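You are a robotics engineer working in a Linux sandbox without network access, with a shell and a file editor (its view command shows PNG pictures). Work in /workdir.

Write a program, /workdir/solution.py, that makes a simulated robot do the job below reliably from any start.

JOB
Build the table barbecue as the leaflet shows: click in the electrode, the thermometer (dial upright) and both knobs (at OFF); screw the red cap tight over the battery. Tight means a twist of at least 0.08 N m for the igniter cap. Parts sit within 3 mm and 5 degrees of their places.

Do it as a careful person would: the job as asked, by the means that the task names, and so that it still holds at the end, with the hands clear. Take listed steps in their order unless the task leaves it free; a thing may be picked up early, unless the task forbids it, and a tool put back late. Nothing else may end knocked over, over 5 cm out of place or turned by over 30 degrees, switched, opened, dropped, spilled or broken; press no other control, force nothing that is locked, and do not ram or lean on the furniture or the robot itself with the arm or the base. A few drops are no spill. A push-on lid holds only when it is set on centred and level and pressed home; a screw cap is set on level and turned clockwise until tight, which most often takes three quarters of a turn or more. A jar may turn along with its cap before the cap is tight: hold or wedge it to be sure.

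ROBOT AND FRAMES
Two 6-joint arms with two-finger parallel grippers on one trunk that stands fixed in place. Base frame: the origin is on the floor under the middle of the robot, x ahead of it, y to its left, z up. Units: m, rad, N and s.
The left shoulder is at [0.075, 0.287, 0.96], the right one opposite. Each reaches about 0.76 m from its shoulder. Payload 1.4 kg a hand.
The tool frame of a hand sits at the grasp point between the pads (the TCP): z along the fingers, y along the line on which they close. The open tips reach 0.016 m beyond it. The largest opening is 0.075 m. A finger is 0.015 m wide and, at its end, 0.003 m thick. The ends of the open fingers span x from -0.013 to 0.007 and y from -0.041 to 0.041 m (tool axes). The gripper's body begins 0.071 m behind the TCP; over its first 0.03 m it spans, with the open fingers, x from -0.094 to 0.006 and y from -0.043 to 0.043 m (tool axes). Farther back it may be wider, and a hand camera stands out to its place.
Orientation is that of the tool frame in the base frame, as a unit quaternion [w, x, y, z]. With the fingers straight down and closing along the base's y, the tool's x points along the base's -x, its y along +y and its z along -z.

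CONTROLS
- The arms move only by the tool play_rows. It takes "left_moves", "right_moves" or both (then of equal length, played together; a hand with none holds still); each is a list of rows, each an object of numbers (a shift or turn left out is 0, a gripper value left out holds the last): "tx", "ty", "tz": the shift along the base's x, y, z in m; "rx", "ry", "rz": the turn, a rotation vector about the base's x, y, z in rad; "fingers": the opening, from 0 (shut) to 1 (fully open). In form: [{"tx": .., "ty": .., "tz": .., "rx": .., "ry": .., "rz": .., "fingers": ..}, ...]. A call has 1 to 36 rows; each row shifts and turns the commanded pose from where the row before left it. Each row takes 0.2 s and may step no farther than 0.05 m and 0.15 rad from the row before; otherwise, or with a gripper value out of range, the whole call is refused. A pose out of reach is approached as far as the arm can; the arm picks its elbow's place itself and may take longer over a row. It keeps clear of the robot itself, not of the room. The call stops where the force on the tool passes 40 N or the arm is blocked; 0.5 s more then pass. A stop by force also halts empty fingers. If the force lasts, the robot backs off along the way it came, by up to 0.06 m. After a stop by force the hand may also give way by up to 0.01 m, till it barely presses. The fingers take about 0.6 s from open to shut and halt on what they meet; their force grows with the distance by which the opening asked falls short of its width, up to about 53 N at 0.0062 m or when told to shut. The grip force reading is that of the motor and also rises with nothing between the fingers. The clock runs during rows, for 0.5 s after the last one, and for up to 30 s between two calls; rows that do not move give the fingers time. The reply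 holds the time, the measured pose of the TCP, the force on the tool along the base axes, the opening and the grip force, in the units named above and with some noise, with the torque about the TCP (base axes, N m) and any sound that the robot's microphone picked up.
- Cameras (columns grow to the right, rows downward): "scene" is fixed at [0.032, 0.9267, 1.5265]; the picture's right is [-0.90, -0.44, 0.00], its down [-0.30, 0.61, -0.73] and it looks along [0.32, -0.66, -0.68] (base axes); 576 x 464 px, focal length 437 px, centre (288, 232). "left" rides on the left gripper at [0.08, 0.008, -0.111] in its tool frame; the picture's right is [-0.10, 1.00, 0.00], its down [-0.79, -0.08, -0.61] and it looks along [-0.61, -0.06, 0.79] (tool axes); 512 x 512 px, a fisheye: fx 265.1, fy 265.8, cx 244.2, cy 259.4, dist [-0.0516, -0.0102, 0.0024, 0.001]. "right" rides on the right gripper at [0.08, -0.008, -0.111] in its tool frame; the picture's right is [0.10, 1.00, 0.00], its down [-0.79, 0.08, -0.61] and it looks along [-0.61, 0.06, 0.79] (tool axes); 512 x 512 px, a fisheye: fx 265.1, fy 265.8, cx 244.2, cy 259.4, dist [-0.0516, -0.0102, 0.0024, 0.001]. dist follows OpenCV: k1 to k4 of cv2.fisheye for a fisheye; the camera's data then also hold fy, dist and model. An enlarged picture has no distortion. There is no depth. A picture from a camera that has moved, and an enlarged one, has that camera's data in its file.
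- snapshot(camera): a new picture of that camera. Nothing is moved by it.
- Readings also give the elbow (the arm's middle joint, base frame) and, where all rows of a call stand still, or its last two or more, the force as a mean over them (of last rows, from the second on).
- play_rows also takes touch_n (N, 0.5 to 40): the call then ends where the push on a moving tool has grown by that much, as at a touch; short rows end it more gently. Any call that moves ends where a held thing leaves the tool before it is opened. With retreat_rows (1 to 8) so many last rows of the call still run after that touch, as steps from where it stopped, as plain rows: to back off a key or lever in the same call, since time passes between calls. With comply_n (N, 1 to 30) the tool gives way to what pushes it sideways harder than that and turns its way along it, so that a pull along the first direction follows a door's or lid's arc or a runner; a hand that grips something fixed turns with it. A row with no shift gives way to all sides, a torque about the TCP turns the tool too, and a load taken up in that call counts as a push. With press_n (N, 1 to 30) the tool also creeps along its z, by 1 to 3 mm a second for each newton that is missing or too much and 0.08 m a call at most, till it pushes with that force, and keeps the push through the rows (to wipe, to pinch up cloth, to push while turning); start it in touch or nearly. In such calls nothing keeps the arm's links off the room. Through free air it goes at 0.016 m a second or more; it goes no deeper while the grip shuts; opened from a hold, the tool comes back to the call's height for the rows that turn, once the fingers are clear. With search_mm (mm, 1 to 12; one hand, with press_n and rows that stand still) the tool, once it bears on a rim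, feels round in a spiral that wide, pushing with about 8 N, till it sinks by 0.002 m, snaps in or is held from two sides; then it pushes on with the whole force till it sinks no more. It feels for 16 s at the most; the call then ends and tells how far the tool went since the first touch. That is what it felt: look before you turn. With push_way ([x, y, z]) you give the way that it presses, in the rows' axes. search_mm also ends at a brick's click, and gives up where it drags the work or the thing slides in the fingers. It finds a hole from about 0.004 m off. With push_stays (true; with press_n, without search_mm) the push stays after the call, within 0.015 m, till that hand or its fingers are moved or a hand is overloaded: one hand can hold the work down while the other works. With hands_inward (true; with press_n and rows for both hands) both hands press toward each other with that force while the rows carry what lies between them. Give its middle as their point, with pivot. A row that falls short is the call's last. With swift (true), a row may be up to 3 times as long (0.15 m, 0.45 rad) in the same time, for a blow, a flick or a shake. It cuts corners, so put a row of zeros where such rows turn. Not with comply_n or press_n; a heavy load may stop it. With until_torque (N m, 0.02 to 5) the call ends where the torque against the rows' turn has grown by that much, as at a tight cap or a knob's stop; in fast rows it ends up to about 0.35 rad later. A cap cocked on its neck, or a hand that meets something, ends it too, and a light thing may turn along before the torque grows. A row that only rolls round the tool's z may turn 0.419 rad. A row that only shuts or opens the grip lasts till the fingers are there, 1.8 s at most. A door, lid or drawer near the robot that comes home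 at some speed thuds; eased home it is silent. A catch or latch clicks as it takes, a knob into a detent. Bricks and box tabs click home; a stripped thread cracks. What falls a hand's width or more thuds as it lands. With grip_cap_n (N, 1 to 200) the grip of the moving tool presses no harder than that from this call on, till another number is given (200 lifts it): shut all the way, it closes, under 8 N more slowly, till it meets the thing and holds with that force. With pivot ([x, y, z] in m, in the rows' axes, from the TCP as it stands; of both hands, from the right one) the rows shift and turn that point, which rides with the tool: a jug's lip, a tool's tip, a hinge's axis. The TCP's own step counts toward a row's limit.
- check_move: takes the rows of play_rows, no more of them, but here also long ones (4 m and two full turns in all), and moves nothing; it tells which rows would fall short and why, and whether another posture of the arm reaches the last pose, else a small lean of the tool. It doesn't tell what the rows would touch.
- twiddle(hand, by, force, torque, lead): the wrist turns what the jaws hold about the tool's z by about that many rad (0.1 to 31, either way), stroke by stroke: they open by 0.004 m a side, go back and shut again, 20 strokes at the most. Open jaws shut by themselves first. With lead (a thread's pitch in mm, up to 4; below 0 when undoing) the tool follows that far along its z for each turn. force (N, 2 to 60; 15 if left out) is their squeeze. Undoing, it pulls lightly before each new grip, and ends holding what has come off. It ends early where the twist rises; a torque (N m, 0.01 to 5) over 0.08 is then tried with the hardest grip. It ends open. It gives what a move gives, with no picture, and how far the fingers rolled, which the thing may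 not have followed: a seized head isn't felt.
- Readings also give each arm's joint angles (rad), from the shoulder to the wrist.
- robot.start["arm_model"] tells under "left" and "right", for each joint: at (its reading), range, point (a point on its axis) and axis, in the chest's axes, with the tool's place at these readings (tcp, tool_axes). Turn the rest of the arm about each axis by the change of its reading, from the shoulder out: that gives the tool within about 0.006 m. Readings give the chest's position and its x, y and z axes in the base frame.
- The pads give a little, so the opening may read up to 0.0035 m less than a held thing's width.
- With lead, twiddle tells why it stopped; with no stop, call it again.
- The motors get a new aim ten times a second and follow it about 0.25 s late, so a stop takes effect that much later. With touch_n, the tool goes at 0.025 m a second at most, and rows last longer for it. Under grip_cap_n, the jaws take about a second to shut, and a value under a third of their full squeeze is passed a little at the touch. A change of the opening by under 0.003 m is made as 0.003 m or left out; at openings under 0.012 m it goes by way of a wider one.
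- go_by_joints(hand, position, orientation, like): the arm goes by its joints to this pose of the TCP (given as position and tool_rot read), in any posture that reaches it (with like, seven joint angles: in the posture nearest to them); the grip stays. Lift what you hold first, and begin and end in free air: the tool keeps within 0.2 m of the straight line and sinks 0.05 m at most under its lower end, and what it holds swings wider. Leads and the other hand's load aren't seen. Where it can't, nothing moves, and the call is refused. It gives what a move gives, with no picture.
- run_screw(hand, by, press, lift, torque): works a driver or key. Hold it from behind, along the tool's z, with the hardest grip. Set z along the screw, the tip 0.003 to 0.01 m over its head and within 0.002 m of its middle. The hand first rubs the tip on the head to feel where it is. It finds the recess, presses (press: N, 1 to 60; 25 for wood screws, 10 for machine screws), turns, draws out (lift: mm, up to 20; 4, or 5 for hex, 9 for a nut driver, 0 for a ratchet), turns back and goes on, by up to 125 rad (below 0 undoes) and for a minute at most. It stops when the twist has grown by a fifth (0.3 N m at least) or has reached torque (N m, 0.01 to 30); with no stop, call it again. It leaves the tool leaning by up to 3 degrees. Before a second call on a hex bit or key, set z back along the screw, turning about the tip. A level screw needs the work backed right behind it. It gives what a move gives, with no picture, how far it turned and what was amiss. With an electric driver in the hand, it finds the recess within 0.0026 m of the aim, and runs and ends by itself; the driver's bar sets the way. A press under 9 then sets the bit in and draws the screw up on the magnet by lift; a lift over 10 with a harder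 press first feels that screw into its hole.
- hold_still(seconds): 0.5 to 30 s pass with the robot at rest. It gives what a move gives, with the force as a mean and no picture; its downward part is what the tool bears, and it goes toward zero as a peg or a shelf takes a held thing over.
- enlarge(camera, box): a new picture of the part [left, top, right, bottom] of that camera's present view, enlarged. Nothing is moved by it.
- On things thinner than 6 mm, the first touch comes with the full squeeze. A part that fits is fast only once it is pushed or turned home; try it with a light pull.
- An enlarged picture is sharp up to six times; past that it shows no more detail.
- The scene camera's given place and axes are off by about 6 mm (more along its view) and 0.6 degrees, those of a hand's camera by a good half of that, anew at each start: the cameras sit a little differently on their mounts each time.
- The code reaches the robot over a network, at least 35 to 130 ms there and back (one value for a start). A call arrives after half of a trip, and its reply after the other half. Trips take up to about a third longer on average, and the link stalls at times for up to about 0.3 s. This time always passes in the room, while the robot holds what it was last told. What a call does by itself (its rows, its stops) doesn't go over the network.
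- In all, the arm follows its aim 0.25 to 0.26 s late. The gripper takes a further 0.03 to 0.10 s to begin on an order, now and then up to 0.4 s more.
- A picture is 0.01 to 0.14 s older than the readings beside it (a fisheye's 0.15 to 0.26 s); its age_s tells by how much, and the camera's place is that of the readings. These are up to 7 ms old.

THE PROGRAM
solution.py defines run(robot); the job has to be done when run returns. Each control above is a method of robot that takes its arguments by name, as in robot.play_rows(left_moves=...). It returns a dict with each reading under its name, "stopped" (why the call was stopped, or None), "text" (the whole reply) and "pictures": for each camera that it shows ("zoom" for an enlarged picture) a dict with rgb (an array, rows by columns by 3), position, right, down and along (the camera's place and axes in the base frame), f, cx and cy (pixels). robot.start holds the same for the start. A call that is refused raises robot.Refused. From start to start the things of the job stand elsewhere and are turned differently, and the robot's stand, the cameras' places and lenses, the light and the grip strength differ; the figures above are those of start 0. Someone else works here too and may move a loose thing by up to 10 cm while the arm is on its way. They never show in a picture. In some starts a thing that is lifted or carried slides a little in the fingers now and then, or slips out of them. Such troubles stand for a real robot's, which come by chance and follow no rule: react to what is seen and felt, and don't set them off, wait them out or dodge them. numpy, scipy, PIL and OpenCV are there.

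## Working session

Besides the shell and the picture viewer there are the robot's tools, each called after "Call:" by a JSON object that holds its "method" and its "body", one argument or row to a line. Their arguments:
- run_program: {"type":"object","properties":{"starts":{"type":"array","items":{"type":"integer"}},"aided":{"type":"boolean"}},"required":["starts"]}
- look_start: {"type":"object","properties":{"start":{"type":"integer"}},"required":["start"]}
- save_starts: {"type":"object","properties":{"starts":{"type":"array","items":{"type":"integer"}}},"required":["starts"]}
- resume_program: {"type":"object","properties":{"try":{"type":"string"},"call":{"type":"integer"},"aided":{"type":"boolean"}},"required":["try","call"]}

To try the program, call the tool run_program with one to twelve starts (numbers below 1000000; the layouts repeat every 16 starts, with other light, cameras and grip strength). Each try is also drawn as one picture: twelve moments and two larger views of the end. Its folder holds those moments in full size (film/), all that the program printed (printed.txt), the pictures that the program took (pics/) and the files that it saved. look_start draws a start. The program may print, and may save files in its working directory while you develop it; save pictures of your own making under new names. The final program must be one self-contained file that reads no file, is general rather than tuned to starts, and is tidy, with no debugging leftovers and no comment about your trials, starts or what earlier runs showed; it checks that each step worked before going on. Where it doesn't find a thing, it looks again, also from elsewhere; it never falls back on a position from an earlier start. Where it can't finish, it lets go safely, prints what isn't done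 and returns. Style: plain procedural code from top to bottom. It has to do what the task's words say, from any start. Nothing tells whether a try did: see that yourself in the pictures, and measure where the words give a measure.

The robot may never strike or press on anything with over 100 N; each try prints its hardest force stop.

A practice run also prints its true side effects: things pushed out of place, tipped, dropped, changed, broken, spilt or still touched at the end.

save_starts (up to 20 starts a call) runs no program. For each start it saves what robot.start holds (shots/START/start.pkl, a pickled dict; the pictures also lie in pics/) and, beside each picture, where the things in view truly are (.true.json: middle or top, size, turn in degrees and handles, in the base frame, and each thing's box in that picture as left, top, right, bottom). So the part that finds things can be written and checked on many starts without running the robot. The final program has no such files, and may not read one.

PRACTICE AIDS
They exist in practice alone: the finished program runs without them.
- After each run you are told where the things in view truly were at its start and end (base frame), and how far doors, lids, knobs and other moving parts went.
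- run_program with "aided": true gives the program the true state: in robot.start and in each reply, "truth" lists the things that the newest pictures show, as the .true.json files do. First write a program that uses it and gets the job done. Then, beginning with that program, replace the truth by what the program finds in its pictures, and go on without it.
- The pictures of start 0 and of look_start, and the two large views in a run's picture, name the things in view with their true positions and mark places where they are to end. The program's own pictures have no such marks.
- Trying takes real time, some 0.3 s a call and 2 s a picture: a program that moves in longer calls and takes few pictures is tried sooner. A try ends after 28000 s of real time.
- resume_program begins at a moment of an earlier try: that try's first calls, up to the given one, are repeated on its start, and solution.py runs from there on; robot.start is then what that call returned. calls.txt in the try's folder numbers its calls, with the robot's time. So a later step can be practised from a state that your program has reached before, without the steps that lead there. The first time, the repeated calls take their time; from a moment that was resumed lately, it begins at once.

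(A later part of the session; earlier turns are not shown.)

```bash
cd /workdir; cat src/g_motion.py src/l_turn.py
```

```text
# ---------------------------------------------------------------- moving an arm

RIG = {"heard": "", "surveyed": False, "daring": 0.0}
SLAB = shell([block(0, 0, 2000, 2000, -500, 0, "table")], 9000)
TRUNK = shell([block(30, 0, 135, 440, 760, 858, "hand"), block(-55, 0, 45, 45, 840, 1600, "hand")]
              + [lathe([(66, 840), (66, 1000)], "hand", 60, y, sides=12) for y in (-300, 300)], 9000)
CUPBOARD = shell([block(-107, -841, 160, 350, 453, 1200, "green"), block(-192, -841, 35, 330, 437, 453, "white"),
                  block(-287, -841, 20, 60, 480, 650, "steel")], 9000)
UNKNOWN_ROOM = shell([block(830, -600, 500, 450, 1150, 2000, "table"), block(1000, 0, 550, 2000, 0, 2000, "table")], 9000)
TABLETOP = np.array([(x, y, 0) for x in (-0.497, 0.06) for y in (-0.5, 0.48)])
UNSEEN = 0.11
PARKED = {"left": pose(pointing(0.8), (0.22, 0.48, 0.97)), "right": pose(pointing(-0.8), (0.23, -0.49, 0.89))}


class Trouble(Exception):
    """A step did not go as planned."""


def call(control, **arguments):
    try:
        reply = getattr(RIG["robot"], control)(**arguments)
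    except RIG["robot"].Refused as refusal:
        raise Trouble(f"the robot refused a move: {refusal}")
    note_readings(reply)
    RIG["heard"] += " " + (reply.get("heard") or "")
    return reply


def row_of(step):
    return dict(zip(("tx", "ty", "tz", "rx", "ry", "rz"), np.asarray(step, float).tolist()))


def play(hand, rows, **options):
    """Plays rows, in as many calls as it takes, and tells why they were stopped, if they were."""
    for first in range(0, len(rows), 36):
        stopped, load = call("play_rows", **{hand + "_moves": rows[first:first + 36]}, **options)["stopped"], load_of(hand)
        if stopped:
            ARMS[hand]["heading"] = np.zeros(6)
        if load and ("left the tool" in (stopped or "") or ARMS[hand]["gap"] < NODES[load]["width"] - 6 * MM):
            lose(load, True)
            raise Trouble("it slipped out")
        if stopped:
            return stopped
    return None


def set_fingers(hand, gap, squeeze=200, wait=1):
    play(hand, [{"fingers": float(np.clip(gap / WIDEST, 0, 1))}] + [{}] * wait, grip_cap_n=squeeze)


def drive(hand, path, pace=1.0, wait=1, gap=None, **options):
    """Goes through these true joint angles; each joint is led by as much as its friction holds it back."""
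    arm, commands = ARMS[hand], []
    heading, before = arm["heading"], arm["heading"]
    for k, q in enumerate(path):
        if k:
            ahead = path[min(k + 3, len(path) - 1)] - path[k - 1]
            heading = np.where(abs(ahead) > 0.3 * FRICTION, np.sign(ahead), heading)
        commands.append(forward(hand, q - joint_errors(hand, q)[0] + (heading - before) * arm["friction"]))
    arm["heading"] = heading
    rows, last = [], commands[0]
    for T, following in zip(commands[1:], commands[2:] + [None]):
        if following is None or row_share(step_to(last, following)) > pace:
            step = step_to(last, T)
            count = 1 + int(row_share(step) / pace)
            rows += [row_of(step / count)] * count
            last = T
    if gap is not None:
        rows[0] = dict(rows[0], fingers=min(gap / WIDEST, 1.0))
    return play(hand, rows + [{}] * wait, **options)


def row_share(step):
    return max(norm(step[:3]) / 0.045, norm(step[3:]) / 0.14)


def straight(hand, aim):
    """The joint angles along a straight line of the tool."""
    start = where(hand)
    step = step_to(start, aim)
    path = joints_for(hand, np.array([nudge(start, step * t) for t in np.linspace(0, 1, 2 + int(4 * row_share(step)))]))
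    if np.isnan(path).any():
        raise Trouble("out of reach")
    return path


def glide(hand, aim, pace=0.5, **options):
    return drive(hand, straight(hand, aim), pace, **options)


def offset_to(hand, aim, points):
    """The shift that takes the middle of these points of the tool to where the aim puts it."""
    return (carry(aim, points) - carry(where(hand), points)).mean(0)


def shove(hand, points, move, wrist=(0, 0, 0)):
    """A short move of these points of the tool by the three big joints, while the wrist's joints turn as given.

    What a joint falls short by when it turns back teaches its friction."""
    arm, q = ARMS[hand], true_joints(hand)
    J = joint_motion(hand, q, carry(where(hand), points).mean(0))[:3]
    step = np.r_[np.linalg.solve(J[:, :3], move - J[:, 3:] @ wrist), wrist]
    heading, before, force = arm["heading"], arm["encoders"] + arm["lag"], arm["force"]
    drive(hand, [q, q + step], 0.4, 2)
    if norm(arm["force"] - force) < 6:
        short = (step - arm["encoders"] - arm["lag"] + before) * arm["heading"] * (arm["heading"] * heading < 0)
        arm["friction"] = np.clip(arm["friction"] + 0.2 * short, 0.2 * FRICTION, 3 * FRICTION)


def wrist_turns(hand, aim, lean, twist):
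    """What the wrist's joints have to turn by, leaving out what is within this lean, or this twist about the vertical."""
    q = true_joints(hand)
    step = straight(hand, aim)[-1] - q
    left = np.r_[0, 0, 0, np.where(abs(step[3:5]) < lean * np.array([1, 0.6]), step[3:5], 0), 0]
    about_vertical = joint_motion(hand, q, aim[:3, 3])[5]
    if abs(about_vertical[5]) > 0.4:
        step[5] += about_vertical @ left / about_vertical[5]
    return (step - left)[3:] * (1, 1, abs(step[5]) > twist)


def home_in(hand, aim, points, tolerance, lean=2 * DEG, twist=1.5 * DEG, tries=6):
    """Small corrections until the tool is at the aim; tells whether it was there already. Height counts less."""
    for turn in range(tries):
        move, wrist = offset_to(hand, aim, points), wrist_turns(hand, aim, lean, twist)
        if norm(move * (1, 1, 0.35)) < tolerance and not wrist.any():
            return turn == 0
        shove(hand, points, move * np.interp(norm(move), (MM, 4 * MM), (0.7, 0.95)), 0.9 * wrist)
    return False


def lower(hand, aim, points, stride=0.0025, up=UP):
    """Goes down in short strides that also take out the drift, till it is at the aim or comes to rest on something.

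    The wrist, which sticks most, is kept still over the first of them."""
    arm, stalls, behind, spent = ARMS[hand], 0, 0.0, np.zeros(3)
    free, start = arm["force"] @ up + 3, -offset_to(hand, aim, points) @ up
    while stalls < 2 and arm["force"] @ up < free + 4:
        move = offset_to(hand, aim, points)
        height = -move @ up
        if height < 0.7 * MM:
            return
        down = min(stride, height + 0.5 * MM)
        aside = (np.clip(spent + 0.6 * (move + height * up), -3 * MM, 3 * MM) - spent) * (stalls == 0)
        spent += aside
        level = shift(*(height - down) * up) @ aim
        wrist = wrist_turns(hand, level, 3 * DEG, 2 * DEG)
        bend = (straight(hand, level)[-1] - true_joints(hand))[3]
        if not wrist[0] and bend * arm["heading"][3] > 0 and height < start - 7 * MM:
            wrist[0] = np.clip(bend, -4.5 * down, 4.5 * down)
        shove(hand, points, aside - down * up, wrist)
        sunk = height + offset_to(hand, aim, points) @ up
        stalls = stalls + 1 if sunk < 0.4 * down else 0
        behind = max(behind + down - sunk, 0) * (sunk < 0.8 * down)
        if not behind:
            free = arm["force"] @ up
    if behind > 2 * MM:
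        shove(hand, points, (behind - 2 * MM) * up)


def room_bodies():
    """The wall that the leaflet's stand is backed against, and the cupboard that hangs on it."""
    if not things("stand"):
        return [(UNKNOWN_ROOM, np.eye(4))]
    return [(SLAB, where("stand") @ pose(rot_y(-np.pi / 2), (0.055, 0, 0))), (CUPBOARD, where("stand"))]


def within_table(points):
    """How far these points lie inside the edge of the table."""
    local = carry(inverse(where("stand")), points)[..., :2]
    return np.minimum(local - TABLETOP[0, :2], TABLETOP[-1, :2] - local).min(-1)


def obstacles(*apart):
    """All that stands in the room, but for these things and what the hands carry."""
    bodies = [(kind_of(name)["shell"], where(name)) for name in things() if name not in apart and not holder_of(name)]
    return bodies + room_bodies() + [(TRUNK, np.eye(4))] + [(SLAB, raised(where("table"), UNSEEN))] * (not RIG["surveyed"])


def hand_body(hand):
    return hand_at(ARMS[hand]["gap"])["shell"], where(hand)


def arm_dots(hand, postures):
    """Dots on the hand, on what it carries and round the wrist and the forearm, for each posture."""
    dots = hand_at(ARMS[hand]["gap"])["shell"]["dots"][::2]
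    load = load_of(hand)
    if load:
        held = kind_of(load)["shell"]["dots"]
        dots = np.vstack([dots, carry(NODES[load]["T"], held[::1 + len(held) // 300])])
    ball = unit(np.array(list(itertools.product((-1, 0, 1), repeat=3)), float))[::2]
    result = []
    for q in postures:
        points, axes, T = arm_chain(hand, q)
        motor = points[4] - np.outer((0.03, 0.055), axes[4]) * SIDE[hand]
        result.append(np.vstack([carry(T, dots), forearm_points(hand, q), (motor[:, None] + 0.033 * ball).reshape(-1, 3)]))
    return np.array(result)


def route(hand, goal, margin):
    """Joint angles along a free way to this posture: direct, or else from two random trees that grow together."""
    start = true_joints(hand)
    bodies = obstacles() + [(SLAB, where("table")), hand_body(other(hand))]
    reach = np.array([0.5, 0.5, 0.4, 0.25, 0.2, 0.15])
    ends = [(q, clearance(arm_dots(hand, [q]), bodies)[0]) for q in (start, goal)]

    def between(a, b):
        return np.linspace(a, b, 2 + int(norm((b - a) * reach) / 0.01))

    def free(postures, growth):
        needed = np.min([min(room * 0.75, room - MM) + growth * norm((postures - q) * reach) for q, room in ends], 0)
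        return (clearance(arm_dots(hand, postures), bodies, margin + MM) >= np.minimum(needed, margin)).all()

    def open_way(a, b, growth=0.15):
        """Near its ends a way may be as tight as they are."""
        postures = between(a, b)[1:]
        return all(free(postures[k::4], growth) for k in (2, 0, 1, 3) if k < len(postures))

    def over(q, height):
        """A posture with the tool at least this high, drawn in towards the shoulder if it has to be."""
        T = forward(hand, q)
        inward = unit((arm_base(hand) - T[:3, 3]) * (1, 1, 0))
        ups = joints_for(hand, np.array([shift(*inward * d) @ raised(T, max(height - T[2, 3], 0)) for d in np.arange(8) / 100]))
        return ups[np.argmax(np.minimum(arm_room(hand, ups), 0.06))]

    way = [start, goal] if open_way(start, goal) else None
    for height in table_height() + np.arange(0.06, 0.3, 0.02):
        a, b = over(start, height), over(goal, height)
        if not way and arm_room(hand, np.array([a, b])).min() > 0 and open_way(a, b):
            way = [start, a, b, goal] if open_way(start, a, 0.02) and open_way(b, goal, 0.02) else None
    pick = np.random.default_rng(0)
    trees = [[[start]], [[goal]]]
    for turn in range(500):
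        if way:
            break
        own, far = trees[turn % 2], trees[1 - turn % 2]
        towards = start + pick.random() * (goal - start) + pick.standard_normal(6) * 0.5 - (0, 0.3, 0, 0, 0, 0)
        branch = min(own, key=lambda chain: norm((chain[-1] - towards) * reach))
        step = towards - branch[-1]
        q = branch[-1] + step * min(1, pick.choice((0.02, 0.06, 0.15)) / norm(step * reach))
        if arm_room(hand, q) > 0.04 and open_way(branch[-1], q):
            own.append(branch + [q])
            facing = min(far, key=lambda chain: norm((chain[-1] - q) * reach))
            if open_way(q, facing[-1]):
                way = (own[-1] + facing[::-1])[::-1 if turn % 2 else 1]
    if not way:
        if margin < 0.01:
            raise Trouble("no free way")
        return route(hand, goal, margin * 0.6)
    legs, k = [], 0
    while k < len(way) - 1:
        last = next(j for j in range(len(way) - 1, k, -1) if j == k + 1 or open_way(way[k], way[j]))
        legs.append(between(way[k], way[last]))
        k = last
    return legs


def arm_room(hand, q):
    return joint_room(q - ARMS[hand]["errors"][ZEROS])


def travel(hand, aim, alone=True, gap=None):
    """Takes the tool to a pose in free air; the other arm first gets out of the way. A heavy load makes the arm sag."""
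    if alone and norm(where(other(hand))[:3, 3] - PARKED[other(hand)][:3, 3]) > 0.04:
        travel(other(hand), PARKED[other(hand)], False)
    goal, load = joints_for(hand, aim), load_of(hand)
    if arm_room(hand, goal) < 0:
        raise Trouble("out of reach")
    legs = route(hand, goal, 0.035 if load and (load == "hood" or NODES[load]["astray"]) else 0.02)
    for leg in legs:
        if drive(hand, np.vstack([true_joints(hand), leg[1:]]), 0.6 if load else 0.9, 3 if leg is legs[-1] else 1, gap):
            raise Trouble("the arm met something on its way")
    if row_share(step_to(where(hand), aim)) > (0.9 if load == "hood" else 0.6):
        raise Trouble("the arm fell short")


# ---------------------------------------------------------------- turning what stands in its seat

THREAD = 2 * MM
TIGHT = 0.13


def orbit(name, tool, angles):
    """The poses of a tool when it has gone round the upright axis of a thing by these angles."""
    point = where(name)[:3, 3]
    return np.array([shift(*point) @ spin(a) @ shift(*-point) @ tool for a in angles])


def free_turn(name, hand, tool, wanted):
    """How much of a turn round the thing the arm has room for, starting from this pose."""
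    angles = np.linspace(0, wanted, 2 + int(abs(wanted) / 0.05))
    tools = orbit(name, tool, angles)
    q = joints_for(hand, tools)
    dots = hand_at(ARMS[hand]["gap"] + 0.004)["shell"]["dots"]
    reach = np.minimum(arm_room(hand, q) / 0.07, arm_room(hand, joints_for(hand, raised(tools, 0.035))) / 0.03)
    room = np.minimum(reach, clearance(carry(tools, dots), obstacles(name)) / 0.002)
    fine = (room >= min(room[0], 1)) & (clearance(forearm_points(hand, np.nan_to_num(q)), room_bodies()) > 0.01)
    return angles[max(np.argmin(np.r_[fine, False]) - 1, 0)]


def go_round(name, hand, angle, sink=0.0, pace=0.7):
    shares = np.linspace(0, 1, 2 + int(abs(angle) / 0.03))
    tools = orbit(name, where(hand), angle * shares)
    tools[:, 2, 3] -= sink * shares
    if drive(hand, joints_for(hand, tools), pace, 2):
        raise Trouble("the hand was stopped while it turned")


def reach_back(name, hand, grip, angle):
    """Opens, goes back round the thing and lines up on it again; grip is the tool's pose in the thing's frame."""
    set_fingers(hand, NODES[name]["width"] + 0.012)
    go_round(name, hand, free_turn(name, hand, where(hand), angle))
    for _ in range(2):
        observe(host_of(name), picture(hand))
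        aim = where(name) @ grip
        aim = orbit(name, aim, [yaw_of(where(hand) @ inverse(aim))])[0]
        if home_in(hand, aim, inverse(grip)[None, :3, 3], MM, 2 * DEG, 9 * DEG, 3):
            break


def screw_tight(name, seat):
    """Turns the cap clockwise, stroke by stroke, till it resists with more than the twist that the leaflet asks for."""
    hand, arm = holder_of(name), ARMS[holder_of(name)]
    grip = pose(pointing(0), (0, 0, 0.024))
    set_node(name, "firebox", raised(seat, 0.003), doubt(0.3, 1, 0.5, 0), wander=doubt(0.3, 1, 0.5, 0))
    readings = []
    for stroke in range(24):
        room = -free_turn(name, hand, where(hand), -2.1 if stroke else -1.05)
        steps = int(np.ceil(room / 0.45))
        for step in range(steps):
            go_round(name, hand, -room / steps, THREAD * room / steps / (2 * np.pi))
            readings.append(arm["torque"][2])
            if len(readings) > 6 and np.median(readings[-3:]) > np.percentile(readings, 30) + TIGHT:
                return
        reach_back(name, hand, grip, 2.1)
        set_fingers(hand, 0, 30)
        if abs(arm["gap"] - NODES[name]["width"]) > 4 * MM:
            raise Trouble("the fingers missed it")
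    raise Trouble("it does not get tight")


def turn_wanted(name, seat):
    """How far the thermometer has to be turned; the cap always goes on clockwise."""
    return -2.0 if name == "cap" else -yaw_of(inverse(where(host_of(name)) @ seat) @ where(name))


def plan_turn(name, seat):
    """The grip on a round part in its seat from which it can be turned farthest the way it has to go."""
    facts, wanted = kind_of(name), turn_wanted(name, seat)
    standing = spin(yaw_of(inverse(where(host_of(name)) @ seat) @ where(name)))
    costs = seat_stop(name, seat @ standing, facts["tools"], facts["widths"], obstacles(name))["costs"]
    steps = np.arange(2 + int(abs(wanted) / (2 * np.pi) * ROUND))
    worst = np.maximum.accumulate([np.roll(costs, -k if wanted > 0 else k, 2) for k in steps])
    short = steps[-1] - steps
    total = (worst + (facts["costs"] + facts["shunned"])[..., None]).T + 0.5 * short + REGRIP * (short > 0) + 30 * (steps == 0)
    start, way, side, _ = np.unravel_index(total.argmin(), total.shape)
    return dict(hand=HANDS[side], tool=spin(2 * np.pi * start / ROUND) @ facts["tools"][way], point=facts["points"][way],
                width=facts["widths"][way], way=way, cost=total.min())


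def set_upright(name, seat):
    """Turns the thermometer in its grommet as far as this grip allows, and tells whether its dial came upright."""
    hand = holder_of(name)
    for _ in range(6):
        if not find_marks(name, hand):
            raise Trouble("its dial is not to be seen")
        wanted = turn_wanted(name, seat)
        room = free_turn(name, hand, where(hand), wanted)
        if abs(wanted) < 1.5 * DEG or abs(room) < min(0.5 * abs(wanted), 0.1):
            break
        go_round(name, hand, room)
    return abs(turn_wanted(name, seat)) < 2.5 * DEG
```

```bash
cd /workdir; cat src/k_handle.py src/h_sight.py
```

```text
# ---------------------------------------------------------------- taking and laying down

SEATED = doubt(1, 1, 1, 1)


def look_at(name, hand):
    """A wide picture for the surroundings and the thing; whether it is where it is believed to be."""
    lens = picture(hand)
    take_bearings(lens)
    return observe(name, lens)


def look_closely(name, hand):
    return observe(name, picture(hand, corners_of(name)))


def opening_for(name, plan):
    """The widest opening, up to the usual one, that the neighbours leave room for."""
    tools, bodies = (where(name) @ plan["tool"])[None], obstacles(name)
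    gaps = plan["width"] + np.linspace(kind_of(name)["slack"], 7 * MM, 4)
    return gaps[np.argmin([hand_crowding(tools, gap, bodies)[0] + 0.15 * k for k, gap in enumerate(gaps)])]


def way_up(name, T):
    """The way out for open fingers: plumb, unless a thing that lies askew makes the jaws slant."""
    return unit(UP - T[2, 1] * T[:3, 1]) if name in FALLEN else UP


def way_out(hand, T, lift, gap, name):
    """Two poses that lead from T into the open: a little up, then up and aside if there is more room that way."""
    dots, bodies, up = hand_at(gap)["shell"]["dots"], obstacles(name), way_up(name, T)
    if holder_of(name):
        dots = np.vstack([dots, carry(NODES[name]["T"], kind_of(name)["shell"]["dots"][::2])])
    first = shift(*up * min(lift, 0.02 if holder_of(name) else 0.012)) @ T
    asides = [(0, 0)] + [(r * np.cos(a), r * np.sin(a)) for r in (0.008, 0.018) for a in np.arange(8) * np.pi / 4]
    ends = np.array([shift(x, y, lift) @ shift(*0.03 * up * (1, 1, 0)) @ T for x, y in asides])
    room = np.minimum(clearance(carry(ends, dots), bodies, 0.012), clearance(carry((first + ends) / 2, dots), bodies, 0.012))
    reach = np.minimum(arm_room(hand, joints_for(hand, ends)), 0.1)
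    return first, ends[np.argmax(room + 0.2 * reach - 0.25 * norm(np.array(asides)))]


def confirm(name, hand):
    if not any([look_at(name, hand), look_closely(name, hand)]):
        lose(name)
        raise Trouble("it is not where it was")


def check_ends(name, lens):
    """The electrode's two ends can only be told apart from close by."""
    flip = shift(0, 0, 0.024) @ pose(rot_x(np.pi))
    kept, flipped = (sight(name, lens, where(name) @ T, doubt(2, 1, 0.3, 3), 3, 1)["score"] for T in (np.eye(4), flip))
    if flipped > kept + 0.04:
        NODES[name]["T"] = NODES[name]["T"] @ flip
        loosen(name, NODES[name]["wander"])
        raise Trouble("it lies the other way round")


def grasp(name, plan):
    """Shuts the fingers on a thing; gives up, and says so, where a closer look shows that the plan does not suit."""
    hand, gap = plan["hand"], opening_for(name, plan)
    pad = carry(inverse(plan["tool"]), plan["point"])[None]

    def approach():
        T = standing(name) @ plan["tool"]
        return (T,) + way_out(hand, T, lift_at(where(name)), gap, name)

    def cost():
        costs = hold_costs(plan["tool"][None], np.array([plan["width"]]), standing(name)[None], obstacles(name))
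        return costs[HANDS.index(hand), 0, 0]

    planned = cost()
    travel(hand, approach()[2], gap=gap)
    for first in (True, False):
        confirm(name, hand)
        if cost() > planned + 2.5:
            return False
        home_in(hand, approach()[2], pad, 2.5 * MM, tries=3)
        glide(hand, approach()[1], 0.2, wait=2)
        lens = picture(hand, corners_of(name))
        if observe(name, lens) is not False or not first:
            break
        glide(hand, approach()[2], 0.2, wait=2)
    if name == "electrode":
        check_ends(name, lens)
    T, low, _ = approach()
    home_in(hand, low, pad, 1.2 * MM, 3 * DEG, 2 * DEG, 3)
    lower(hand, T, pad, 0.004, way_up(name, T))
    if offset_to(hand, T, pad)[2] < -4 * MM:
        raise Trouble("the hand does not get down to it")
    set_fingers(hand, 0, kind_of(name)["squeeze"])
    if abs(ARMS[hand]["gap"] - plan["width"]) > 5 * MM:
        loosen(name, NODES[name]["wander"])
        raise Trouble("the fingers missed it")
    note_grip(name, hand, plan)
    return True


def take(name, plan):
    hand = plan["hand"]
    if not grasp(name, plan):
        return False
    for T in way_out(hand, where(hand), lift_at(where(name)), ARMS[hand]["gap"], name):
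        glide(hand, T, 0.25, wait=2)
    check_load(name, picture(hand, corners_of(name)))
    return True


def find_marks(name, hand):
    """Turns what is believed of a round thing about its axis to where its marks are seen, and tells whether they are."""
    node, lens = NODES[name], picture(hand, corners_of(name))
    observe(name, lens)
    turn = turn_to_marks(name, lens, where(name))
    if turn is None:
        return False
    node["T"] = node["T"] @ turn
    if holder_of(name):
        node["point"] = carry(inverse(turn), node["point"])
    loosen(name, np.r_[0, 0, 0, node["T"][:3, 2] * 2 * DEG][:, None])
    observe(name, lens)
    return True


def note_grip(name, hand, plan):
    """The jaws centre and square what they hold; it can still slide and turn between the pads."""
    T = inverse(where(hand)) @ where(name)
    point = carry(T, plan["point"]) * (1, 0, 1)
    R = rot(np.cross(T[:3, :3] @ plan["tool"][:3, 1], (0, 1, 0))) @ T[:3, :3]
    T = pose(R, point - R @ plan["point"])
    arm = lever(T[:3, 3] - point)
    NODES[name]["origin"] = [("table", NODES[name]["T"], 1.0)] * (NODES[name]["parent"] == "table" and name not in FALLEN)
    FALLEN.discard(name)
    set_node(name, hand, T, arm @ np.diag([MM, 0.5 * MM, MM, 1.5 * DEG, 2 * DEG, 1.5 * DEG]), point=plan["point"], seat=None,
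             astray=False, width=plan["width"], wander=arm @ np.diag([2 * MM, 0.3 * MM, 2 * MM, DEG, 4 * DEG, DEG]))


def check_load(name, lens):
    """Looks at the held thing; if it is in plain view but not as it was held, it is sought in all the ways that it can
    swing or roll between the pads."""
    hand, node = holder_of(name), NODES[name]
    if observe(name, lens) is not False:
        return
    if share_in_view(name, lens) < 0.65 * share_in_view(name, lens, [(hand_at(ARMS[hand]["gap"])["mesh"], where(hand))]):
        return
    axes = [np.eye(3)[1]] + [node["T"][:3, k] for k, kind_name in enumerate(("hood", "burner")) if node["kind"] == kind_name]
    pivot, spread = carry(node["T"], node["point"]), 1.5 * both(where(hand)[:3, :3]) @ node["wander"]
    swings = [where(hand) @ pose(rot(a * axis), pivot) @ shift(*-pivot) @ node["T"]
              for axis in axes for a in np.arange(-56, 57, 8) * DEG]
    best = max((sight(name, lens, T, spread, 1) for T in swings), key=lambda result: result["score"] * min(result["count"], 80))
    if best["score"] < (0.33 if name == "hood" else 0.38):
        node["astray"] = True
        raise Trouble("it has shifted in the fingers")
    set_node(name, hand, inverse(where(hand)) @ best["T"], node["wander"])
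    take_fit(name, hand + " camera", best, mesh_error(name, hand + " camera"))


def let_go(name, hand, host, slack):
    if holder_of(name):
        reparent(name, host)
    set_fingers(hand, NODES[name]["width"] + slack)
    loosen(name, SEATED)
    NODES[name]["wander"] = 2 * SEATED
    for T in way_out(hand, where(hand), lift_at(where(name)), ARMS[hand]["gap"], name):
        glide(hand, T, 0.15, wait=2)


def tool_for(name, host, seat, height):
    """The tool's pose that holds the thing this high over a seat in the host's frame."""
    return raised(where(host) @ seat, height) @ inverse(NODES[name]["T"])


def set_down(name, host, seat):
    """Stands the held thing on a flat place; if it is let go askew, or not as it was believed to be held, it has to be
    looked for again."""
    hand, astray, foot = holder_of(name), NODES[name]["astray"], NODES[name]["T"][None, :3, 3]
    askew = min(abs(tilt_of(seat) - tilt_of(rest)) for rest in kind_of(name)["rests"]) > 2 * DEG
    travel(hand, tool_for(name, host, seat, 0.03))
    lens = picture(hand)
    take_bearings(lens)
    if not astray:
        if not askew:
            check_load(name, lens)
        home_in(hand, tool_for(name, host, seat, 0.03), foot, 3 * MM, tries=2)
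        glide(hand, tool_for(name, host, seat, 0.007), 0.2, wait=2)
    lower(hand, tool_for(name, host, seat, -0.002 if askew else -0.008), foot, 0.004 if astray else 0.002)
    if askew or astray:
        FALLEN.add(name)
        let_go(name, hand, host, 0.02)
        return lose(name, True)
    let_go(name, hand, host, 9 * MM)
    T = NODES[name]["T"]
    T = pose(rot(np.cross(T[:3, :3] @ seat[2, :3], UP)) @ T[:3, :3], (T[0, 3], T[1, 3], seat[2, 3]))
    set_node(name, host, T, doubt(3, 0.1, 0.1, 3), wander=WANDERS.get(name, ON_TABLE))
    confirm(name, hand)


def push_aside(name, push):
    hand, tip = push["hand"], np.array([(0, 0, 0.014)])
    travel(hand, raised(where(name) @ push["tools"][0], 0.04), gap=0.0)
    confirm(name, hand)
    start, end = where(name) @ push["tools"]
    home_in(hand, raised(start, 0.04), tip, 2 * MM, tries=3)
    glide(hand, raised(start, 0.012), 0.2, wait=2)
    lower(hand, start, tip, 0.004)
    glide(hand, end, 0.08, wait=2)
    set_node(name, "table", NODES[name]["T"] @ push["move"], doubt(4, 0.1, 0.1, 5))
    glide(hand, raised(nudge(end, 0.2 * step_to(end, start)), 0.04), 0.2, wait=2)
    look_at(name, hand)


# ---------------------------------------------------------------- putting in

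PROBES = MM * np.array([(0, 0), (0, 0), (0, 1), (0, -1), (1.3, 0), (-1.3, 0), (2.5, 0), (-2.5, 0)])


def look_at_seat(name, seat, closely=True):
    """Looks at the held part and at what it goes into; tells whether that was in its place."""
    hand, host = holder_of(name), host_of(name)
    lens = picture(hand)
    seen = take_bearings(lens) if host == "firebox" else observe(host, lens)
    if closely and kind_of(name)["shell"]["high"][1] < 0.03:
        lens = picture(hand, corners_of(name))
    check_load(name, lens)
    return seen


def line_up(name, seat, height, tolerance, lean):
    """Looks and corrects in turn until the held part is over its seat."""
    hand, twist = holder_of(name), rule_of(name)["twist"]
    for turn in range(4):
        look_at_seat(name, seat, closely=turn == 0)
        aim, foot = tool_for(name, host_of(name), seat, height), NODES[name]["T"][None, :3, 3]
        if home_in(hand, aim, foot, tolerance * (1 + turn / 5), lean, twist, 3):
            return


def seat_error(name, seat):
    return step_to(seat, inverse(where(host_of(name))) @ where(name))


def come_to_gate(name, seat, lift):
    """Brings the held part from above, where it is best seen, through the narrow places to just over its seat."""
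    hand, host, rule = holder_of(name), host_of(name), rule_of(name)
    line_up(name, seat, lift, 2 * MM, 1.2 * DEG)
    for height in rule["narrows"]:
        glide(hand, tool_for(name, host, seat, height), 0.2, wait=2)
        line_up(name, seat, height, MM, 2.5 * DEG)
        lower(hand, tool_for(name, host, seat, rule["gate"] + MM), NODES[name]["T"][None, :3, 3], 0.004)
    if not len(rule["narrows"]):
        glide(hand, tool_for(name, host, seat, rule["gate"] + MM), 0.2, wait=2)


def feed_in(name, seat):
    """Lowers the held part into its seat. Where it comes to rest on a rim, it is lifted and tried a little aside;
    where a rim has held up one end, it is brought in anew, away from that end."""
    hand, host, rule = holder_of(name), host_of(name), rule_of(name)
    lift = max(lift_at(where(host) @ seat), rule["gate"] + 0.008)
    above = np.array([tool_for(name, host, seat, lift + extra) for extra in (0.03, 0.02, 0.01, 0)])
    travel(hand, above[np.argmin(reach_costs(above, 0)[HANDS.index(hand)] + np.arange(4))])
    if look_at_seat(name, seat, False) is False and host == "firebox":
        raise Trouble("the firebox is not where it was")
    glide(hand, tool_for(name, host, seat, lift), 0.2, wait=2)
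    come_to_gate(name, seat, lift)
    across, away = (inverse(where(host)) @ where(hand))[:2, 1], np.zeros(2)
    for ahead, aside in PROBES:
        tried = shift(*away + aside * across + ahead * across[::-1] * (1, -1), 0) @ seat
        line_up(name, tried, rule["gate"], 0.65 * MM, 2.5 * DEG)
        foot = NODES[name]["T"][None, :3, 3]
        lower(hand, tool_for(name, host, tried, 0 if rule["drop"] or name == "cap" else -4 * MM), foot)
        look_at_seat(name, seat)
        height, lean = seat_error(name, seat)[2], np.cross(seat_error(name, seat)[3:], UP)[:2]
        if height < rule["home"]:
            return
        if norm(lean) > 4 * DEG and kind_of(name)["shell"]["high"][1] > 0.03:
            away = np.clip(away + 1.2 * MM * unit(lean), -3 * MM, 3 * MM)
            glide(hand, raised(where(hand), max(lift - height, 0)), 0.15, wait=2)
            come_to_gate(name, shift(*away, 0) @ seat, lift)
        elif height < rule["gate"] - 7 * MM:
            glide(hand, raised(where(hand), rule["gate"] + 5 * MM - height), 0.1)
            glide(hand, tool_for(name, host, seat, rule["gate"] + MM), 0.1)
        else:
            shove(hand, foot, max(rule["gate"] - height, 3 * MM) * UP)
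    raise Trouble("it does not go in")


def press_home(name, seat):
    hand, force = holder_of(name), rule_of(name)["press"]
    for push in (force, 1.5 * force):
        RIG["heard"] = ""
        play(hand, [{}] * 15, press_n=push, push_way=[0, 0, -1])
        play(hand, [{}] * 6, press_n=1, push_way=[0, 0, -1])
        if "snap" in RIG["heard"]:
            return
        look_at_seat(name, seat)
    if seat_error(name, seat)[2] > 1.5 * MM:
        raise Trouble("it does not click")


# ---------------------------------------------------------------- looking at things that are known

GAZE = np.array([-0.17, 0, 0.985])
PLATE_MESH = solid([block(30, 0, 125, 430, 780, 840, "hand")])
LINK_MESH = solid([block(0, 0, 36, 36, -30, 290, "hand")])


def picture(hand, around=None):
    """A new picture of a hand's camera, enlarged about these points if any are given."""
    camera = hand + " camera"
    pixels = project(ARMS[hand]["lens"], carry(inverse(where(camera)), around if around is not None else np.zeros((1, 3))))
    middle, half = (pixels.max(0) + pixels.min(0)) / 2, max(np.ptp(pixels, axis=0).max() / 2 + 10, 45)
    if around is None or half > 150:
        lens = RIG["robot"].snapshot(camera=hand)["pictures"][hand]
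    else:
        box = np.r_[np.clip(middle - half, 0, 472), np.clip(middle + half, 40, 512)]
        lens = RIG["robot"].enlarge(camera=hand, box=[int(v) for v in box])["pictures"]["zoom"] | {"box": box}
    return dict(lens, hand=hand, q=ARMS[hand]["q"], gap=ARMS[hand]["gap"])


def in_the_way(*apart):
    """The meshes that may hide something, with their poses."""
    meshes = [(kind_of(name)["mesh"], where(name)) for name in things() if name not in apart] + [(PLATE_MESH, np.eye(4))]
    for hand in HANDS:
        q = true_joints(hand)
        joints, swing = arm_chain(hand, q)[0], rot_z(SIDE[hand] * q[0])
        meshes += [(hand_at(ARMS[hand]["gap"])["mesh"], where(hand)), (LINK_MESH, pose(swing @ rot_y(q[1]), joints[1])),
                   (LINK_MESH, pose(swing @ rot_y(q[1] + q[2]), joints[2]) @ shift(-0.06, 0, 0))]
    return meshes


def outlook(name, lens):
    """Where a picture was taken from and what may hide a thing in it; for a picture that was kept, as it was then."""
    return lens.get("outlook") or (where(lens["hand"] + " camera"), in_the_way(name))


def mesh_error(name, camera):
    """A mesh that is a little too large or too small is seen at a wrong distance."""
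    return np.c_[doubt(0.15, 0.15, 0.15, 0.15), np.r_[0.012 * (middle_of(name) - where(camera)[:3, 3]), 0, 0, 0]]


def sight(name, lens, T, spread, tries, enough=0.58):
    """Fits a thing to a picture, from this pose and then from others about it, without changing the belief."""
    (C, others), facts = outlook(name, lens), kind_of(name)

    def better(result):
        return result if result["score"] > best["score"] + 0.005 and result["count"] > 0.6 * first["count"] else best

    best = first = fit(lens, C, facts["mesh"], T, spread, others)
    if tries == 1 or first["count"] < 40:
        return best
    for step in np.random.default_rng(0).standard_normal((tries - 1, 6)) @ spread.T:
        if best["score"] < enough:
            best = better(fit(lens, C, facts["mesh"], nudge(T, step), spread * 0.7, others))
    for _ in range(3):
        before = best
        for echo in facts["echoes"]:
            best = better(fit(lens, C, facts["mesh"], best["T"] @ echo, spread * 0.3, others, 2))
        if best is before:
            break
    return best


def wanderings(name, boldness):
    """The ways in which a thing may have moved unnoticed, each with the gain in score and the number of edge points
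    that it takes to show it. A held thing swings between the pads more readily than it slides."""
    wander = NODES[name]["wander"] * boldness
    if holder_of(name):
        return [(1.5 * wander[:, 4:5], 0.05, 50), (wander, 0.11, 100 * (kind_of(name)["shell"]["high"][1] > 0.03))]
    return [(wander, 0.06 if NODES[name]["seat"] is None else 0.1, 0)]


def sunk(name, T):
    """Whether a seated thing at this pose would reach down into what it sits on."""
    node = NODES[name]
    return node["seat"] is not None and carry(inverse(where(node["parent"]) @ node["seat"]) @ T,
                                              kind_of(name)["mesh"]["points"])[:, 2].min() < -1.8 * MM


def observe(name, lens, boldness=1.0, tries=5, least=0.45):
    """Corrects the belief by a thing in a picture; None if too little of it is in view, else whether it was there.

    Only a clearly better fit shows that the thing has wandered; then what was known of its pose is given up."""
    camera, turn = lens["hand"] + " camera", both(where(NODES[name]["parent"])[:3, :3])
    known, error = spread_against(name, camera), mesh_error(name, camera)
    cov = known @ known.T + error @ error.T
    result, wandered = sight(name, lens, where(name), root_of(cov), 1), None
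    if result["count"] < 40:
        return None
    for wander, gain, count in wanderings(name, boldness) if result["score"] < 0.66 or tries > 9 else ():
        wide = sight(name, lens, where(name), root_of(cov + turn @ wander @ wander.T @ turn.T), tries, 0.58 if tries < 10 else 1)
        step = step_to(where(name), wide["T"])
        far = step @ wide["info"] @ np.linalg.solve(np.eye(6) + cov @ wide["info"], step) > 20
        if wide["score"] > result["score"] + (gain if far else 0.01) and wide["count"] > 0.6 * result["count"]:
            if not far or wide["count"] > count and not sunk(name, wide["T"]):
                result, wandered = wide, wander if far else None
    if result["score"] < least * (0.8 if name == "hood" else 1):
        return False
    if wandered is not None:
        loosen(name, wandered)
    take_fit(name, camera, result, error)
    return True


def share_in_view(name, lens, meshes=None):
    """How much of a thing is in the picture and not behind these meshes, or else behind anything."""
    back, dots = inverse(where(lens["hand"] + " camera")), kind_of(name)["shell"]["dots"]
    X = carry(back @ where(name), dots[::1 + len(dots) // 60])
    depth = first_hits(unit(X), [(mesh, back @ T) for mesh, T in meshes or in_the_way(name)])[0]
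    return np.mean(in_picture(lens, project(lens, X)) & (X[:, 2] > 0) & (depth > norm(X) - 5 * MM))


def take_bearings(lens):
    """Corrects the belief by the firebox; where that is not seen in its place, the arm's calibration is doubted.

    Tells whether it was there, or None if too little of it shows."""
    hand, camera = lens["hand"], lens["hand"] + " camera"
    share = share_in_view("firebox", lens) if things("firebox") else 0
    if share < 0.15:
        return None
    if calibrated(hand):
        seen = observe("firebox", lens)
        if seen or share < 0.35:
            return seen or None
    kept, places = BELIEF["cov"].copy(), ARMS[hand]["places"][ZEROS]
    BELIEF["cov"][places, places] += (0.3 * ZERO_ERROR) ** 2
    loosen(camera, doubt(1, 1, 0.2, 0.2))
    if observe("firebox", lens, tries=16, least=0.5):
        return True
    BELIEF["cov"] = kept
    return False if share > 0.35 else None


def calibrated(hand):
    return bool(norm(spread_against("table", hand + " camera")[3:5]).max() < DEG)


def corners_of(name):
    body = kind_of(name)["shell"]
    return carry(where(name), np.stack(np.meshgrid(*zip(body["low"], body["high"])), -1).reshape(-1, 3))


def find_own_fingers(hand, lens):
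    camera = hand + " camera"
    result = fit(lens, where(camera), solid(finger_pieces(ARMS[hand]["gap"])), where(hand),
                 spread_against(hand, camera), [(solid(WRIST_PIECES[:2]), where(hand))], 5)
    if result["score"] > 0.45:
        take_fit(hand, camera, result, doubt(0.3, 0.3, 0.3, 0.3))
    return result["score"]


def view_of(hand, point, turn=0.0, distances=(0.3, 0.26, 0.22, 0.34)):
    """A free pose of the tool from which its camera sees this point, as nearly from above as may be."""
    bodies = obstacles() + [(SLAB, raised(where("table"), 0.11))]
    heading = np.arctan2(*(point - arm_base(hand))[1::-1]) + turn
    for pitch, distance in itertools.product(np.arange(0, 1, 0.1), distances):
        R = pointing(heading, pitch)
        T = pose(R, point - R @ (ARMS[hand]["mount"][:3, 3] + distance * GAZE))
        q = joints_for(hand, T)
        if arm_room(hand, q) > 0.12 and clearance(arm_dots(hand, [q]), bodies, 0.04)[0] > 0.03:
            return T
    raise Trouble("no view of it")
```

```bash
cd /workdir; (python dev/fake.py 0 1 2 3 4 5 6 7 > /tmp/fa.txt 2>&1 &  python dev/fake.py 8 9 10 11 12 13 14 15 > /tmp/fb.txt 2>&1; wait); cut -c1-200 /tmp/fa.txt | tail -30; cut -c1-200 /tmp/fb.txt | tail -30
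```

```text
0  ele:r.l. cup:l.l. bur:r.l. bur:r.l. ten:l. ten:r.l. ten:l. gra:l. gra:l. kno:l. kno:r. bat:r. cap:r.l. hoo:l.l. the:r.l. [] robot 635s real 27
1  ele:l.r.l. cup:l.l. bur:r.l. bur:r.l. ten:l. ten:r.l. ten:l.l. gra:l. gra:l. kno:l. kno:l. bat:l. cap:r.l. hoo:l.l. the:r.l.. [] robot 716s real 25
2  ele:l.r.l. cup:l. bur:r.l. bur:r.l. ten:l. ten:l.l. ten:r.l. gra:l. gra:l. kno:l. kno:r. bat:l. cap:l. hoo:l. the:r.l.. [] robot 675s real 22
3  ele:l.l. cup:l. bur:r.l. bur:r.l. ten:r.l. ten:r.l. ten:l.l. gra:l. gra:l. kno:l. kno:r. bat:l. cap:r.l. hoo:l.l. the:l.. [] robot 705s real 25
4  ele:r.r.l. cup:l. bur:r.l. bur:r.l. ten:l. ten:l. ten:r.l. gra:l. gra:l. kno:l. kno:l. bat:l. cap:r.l. hoo:l.l. the:l. [] robot 659s real 26
5  ele:r.l. cup:l. bur:r. bur:r.l. ten:r.l. ten:r. ten:r.l. gra:l. gra:l. kno:l. kno:r. bat:r. cap:l. hoo:l. the:r.l.. [] robot 624s real 21
6  ele:l. cup:l. bur:r.l. bur:r.l. ten:l. ten:l. ten:l. gra:l. gra:l. kno:l. kno:l. bat:l. cap:r.l. hoo:l. the:r.l. [] robot 544s real 25
7  ele:l.l. cup:l. bur:r.l. bur:r.l. ten:l. ten:r.l. ten:r.l. gra:l. gra:l. kno:l. kno:l. bat:r. cap:r.l. hoo:l. the:l. [] robot 602s real 22
8  ele:l. cup:l. bur:r.l. bur:r.l. ten:l. ten:r.l. ten:r.l. gra:l. gra:l. kno:l. kno:l. bat:l. cap:r.l. hoo:l. the:r.l.. [] robot 640s real 20
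9  ele:r.r.l. cup:l. bur:r.l. bur:r.l. ten:l. ten:r.l. ten:l. gra:l. gra:l. kno:l. kno:r. bat:l. cap:r.l. hoo:l. the:l.. [] robot 621s real 25
10  ele:l.l. cup:l. bur:r.l. bur:r.l. ten:l. ten:r.l. ten:l. gra:l. gra:l. kno:l. kno:l. bat:l. cap:r.l. hoo:l. the:l. [] robot 591s real 20
11  ele:r.l. cup:l. bur:r.l. bur:r.l. ten:l. ten:r.l. ten:l. gra:l. gra:l. kno:l. kno:r. bat:r. cap:l. hoo:l. the:r.l.. [] robot 632s real 22
12  ele:l.l. cup:l. bur:r.l. bur:r.l. ten:l. ten:r.l. ten:r.l. gra:l. gra:l. kno:l. kno:l. bat:r. cap:l.l. hoo:l. the:l. [] robot 624s real 23
13  ele:r.l.l. cup:l. bur:r.l. bur:r.l. ten:l. ten:r.l. ten:r.l. gra:l. gra:l. kno:l. kno:l. bat:r. cap:r.l. hoo:l.l. the:r.l.. [] robot 743s real 26
14  ele:l.l.l. cup:l. bur:r.l. bur:r.l. ten:l. ten:l. ten:r.l. gra:l. gra:l. kno:l. kno:l. bat:l. cap:l. hoo:l. the:l.. [] robot 590s real 22
15  ele:l.l. cup:l. bur:r.l. bur:r.l. ten:l. ten:r.l. ten:r.l. gra:l. gra:l. kno:l. kno:l. bat:l. cap:r.l. hoo:l. the:l.. [] robot 599s real 25
```

Call:
{"method": "run_program", "body": {
  "starts": [52,53],
  "aided": true
}}

```text
start 52: the program ran to its end; ended at 2325 s after 1568 calls; force stops 0; side effects: none; picture: runs/046_start52/film.png
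truly, at the start (base frame, m): barbecue firebox middle [0.51, 0.221, 0.799], turned 3.0 degrees; foil grease cup middle [0.358, 0.039, 0.751], turned -85.0 degrees; burner tube middle [0.574, -0.21, 0.751], turned -92.0 degrees; burner tube middle [0.64, -0.262, 0.751], turned 94.0 degrees; flame tent middle [0.564, 0.039, 0.751], turned -100.0 degrees; flame tent middle [0.613, -0.061, 0.751], turned -99.0 degrees; flame tent middle [0.603, -0.144, 0.751], turned -86.0 degrees; half grate middle [0.401, 0.6, 0.747], turned -91.0 degrees; half grate middle [0.394, 0.43, 0.747], turned -92.0 degrees; igniter battery middle [0.376, -0.08, 0.765], turned -99.0 degrees; barbecue hood middle [0.595, 0.513, 0.793], turned -90.0 degrees; spark electrode middle [0.388, -0.037, 0.746], turned -65.0 degrees; burner knob middle [0.32, -0.076, 0.752], turned -126.0 degrees; burner knob middle [0.362, -0.171, 0.752], turned -132.0 degrees; igniter cap middle [0.381, -0.251, 0.752], turned 160.0 degrees; hood thermometer middle [0.46, -0.148, 0.764], turned -92.0 degrees
truly, at the end (base frame, m): barbecue firebox middle [0.51, 0.221, 0.799], turned 3.0 degrees; barbecue hood middle [0.508, 0.251, 0.901], turned 3.0 degrees; burner knob middle [0.435, 0.125, 0.847], turned 3.0 degrees; burner knob middle [0.595, 0.134, 0.847], turned 5.0 degrees; igniter cap middle [0.515, 0.129, 0.847], turned -124.0 degrees; hood thermometer middle [0.51, 0.213, 0.912], turned 2.0 degrees; parts block middle [0.458, -0.175, 0.754], turned -92.0 degrees
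burner: it does not go in
tent: the hand does not get down to it
tent: the hand does not get down to it
The barbecue is built.

start 53: the program ran to its end; ended at 1788 s after 1269 calls; force stops 0; side effects: none; picture: runs/046_start53/film.png
truly, at the start (base frame, m): barbecue firebox middle [0.493, 0.094, 0.799], turned -88.0 degrees; foil grease cup middle [0.301, 0.067, 0.751], turned 155.0 degrees; burner tube middle [0.566, -0.318, 0.751], turned -98.0 degrees; burner tube middle [0.645, -0.372, 0.751], turned -91.0 degrees; flame tent middle [0.54, -0.087, 0.751], turned -90.0 degrees; flame tent middle [0.548, -0.172, 0.751], turned -89.0 degrees; flame tent middle [0.556, -0.246, 0.751], turned -95.0 degrees; half grate middle [0.342, 0.495, 0.747], turned -88.0 degrees; half grate middle [0.345, 0.321, 0.747], turned -92.0 degrees; igniter battery middle [0.434, -0.345, 0.765], turned 37.0 degrees; barbecue hood middle [0.542, 0.394, 0.793], turned -89.0 degrees; spark electrode middle [0.442, -0.155, 0.746], turned -27.0 degrees; burner knob middle [0.29, -0.109, 0.752], turned -105.0 degrees; burner knob middle [0.357, -0.144, 0.752], turned 24.0 degrees; igniter cap middle [0.284, -0.045, 0.752], turned 129.0 degrees; hood thermometer middle [0.399, -0.237, 0.764], turned -90.0 degrees
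truly, at the end (base frame, m): barbecue firebox middle [0.493, 0.094, 0.799], turned -88.0 degrees; barbecue hood middle [0.524, 0.096, 0.901], turned -88.0 degrees; burner knob middle [0.398, 0.171, 0.847], turned -88.0 degrees; burner knob middle [0.404, 0.011, 0.847], turned -88.0 degrees; igniter cap middle [0.401, 0.091, 0.847], turned 172.0 degrees; hood thermometer middle [0.486, 0.094, 0.912], turned -86.0 degrees; parts block middle [0.398, -0.264, 0.754], turned -89.0 degrees; wall cupboard light button middle [0.533, -0.45, 1.186], slid to -0.0 (shut 0.0, open 0.002)
truly, parts that move: wall cupboard light button slides from 0 (shut) to 2 (open) mm: -0 at the start, -0 to -0 on the way, -0 at the end
The barbecue is built.
```

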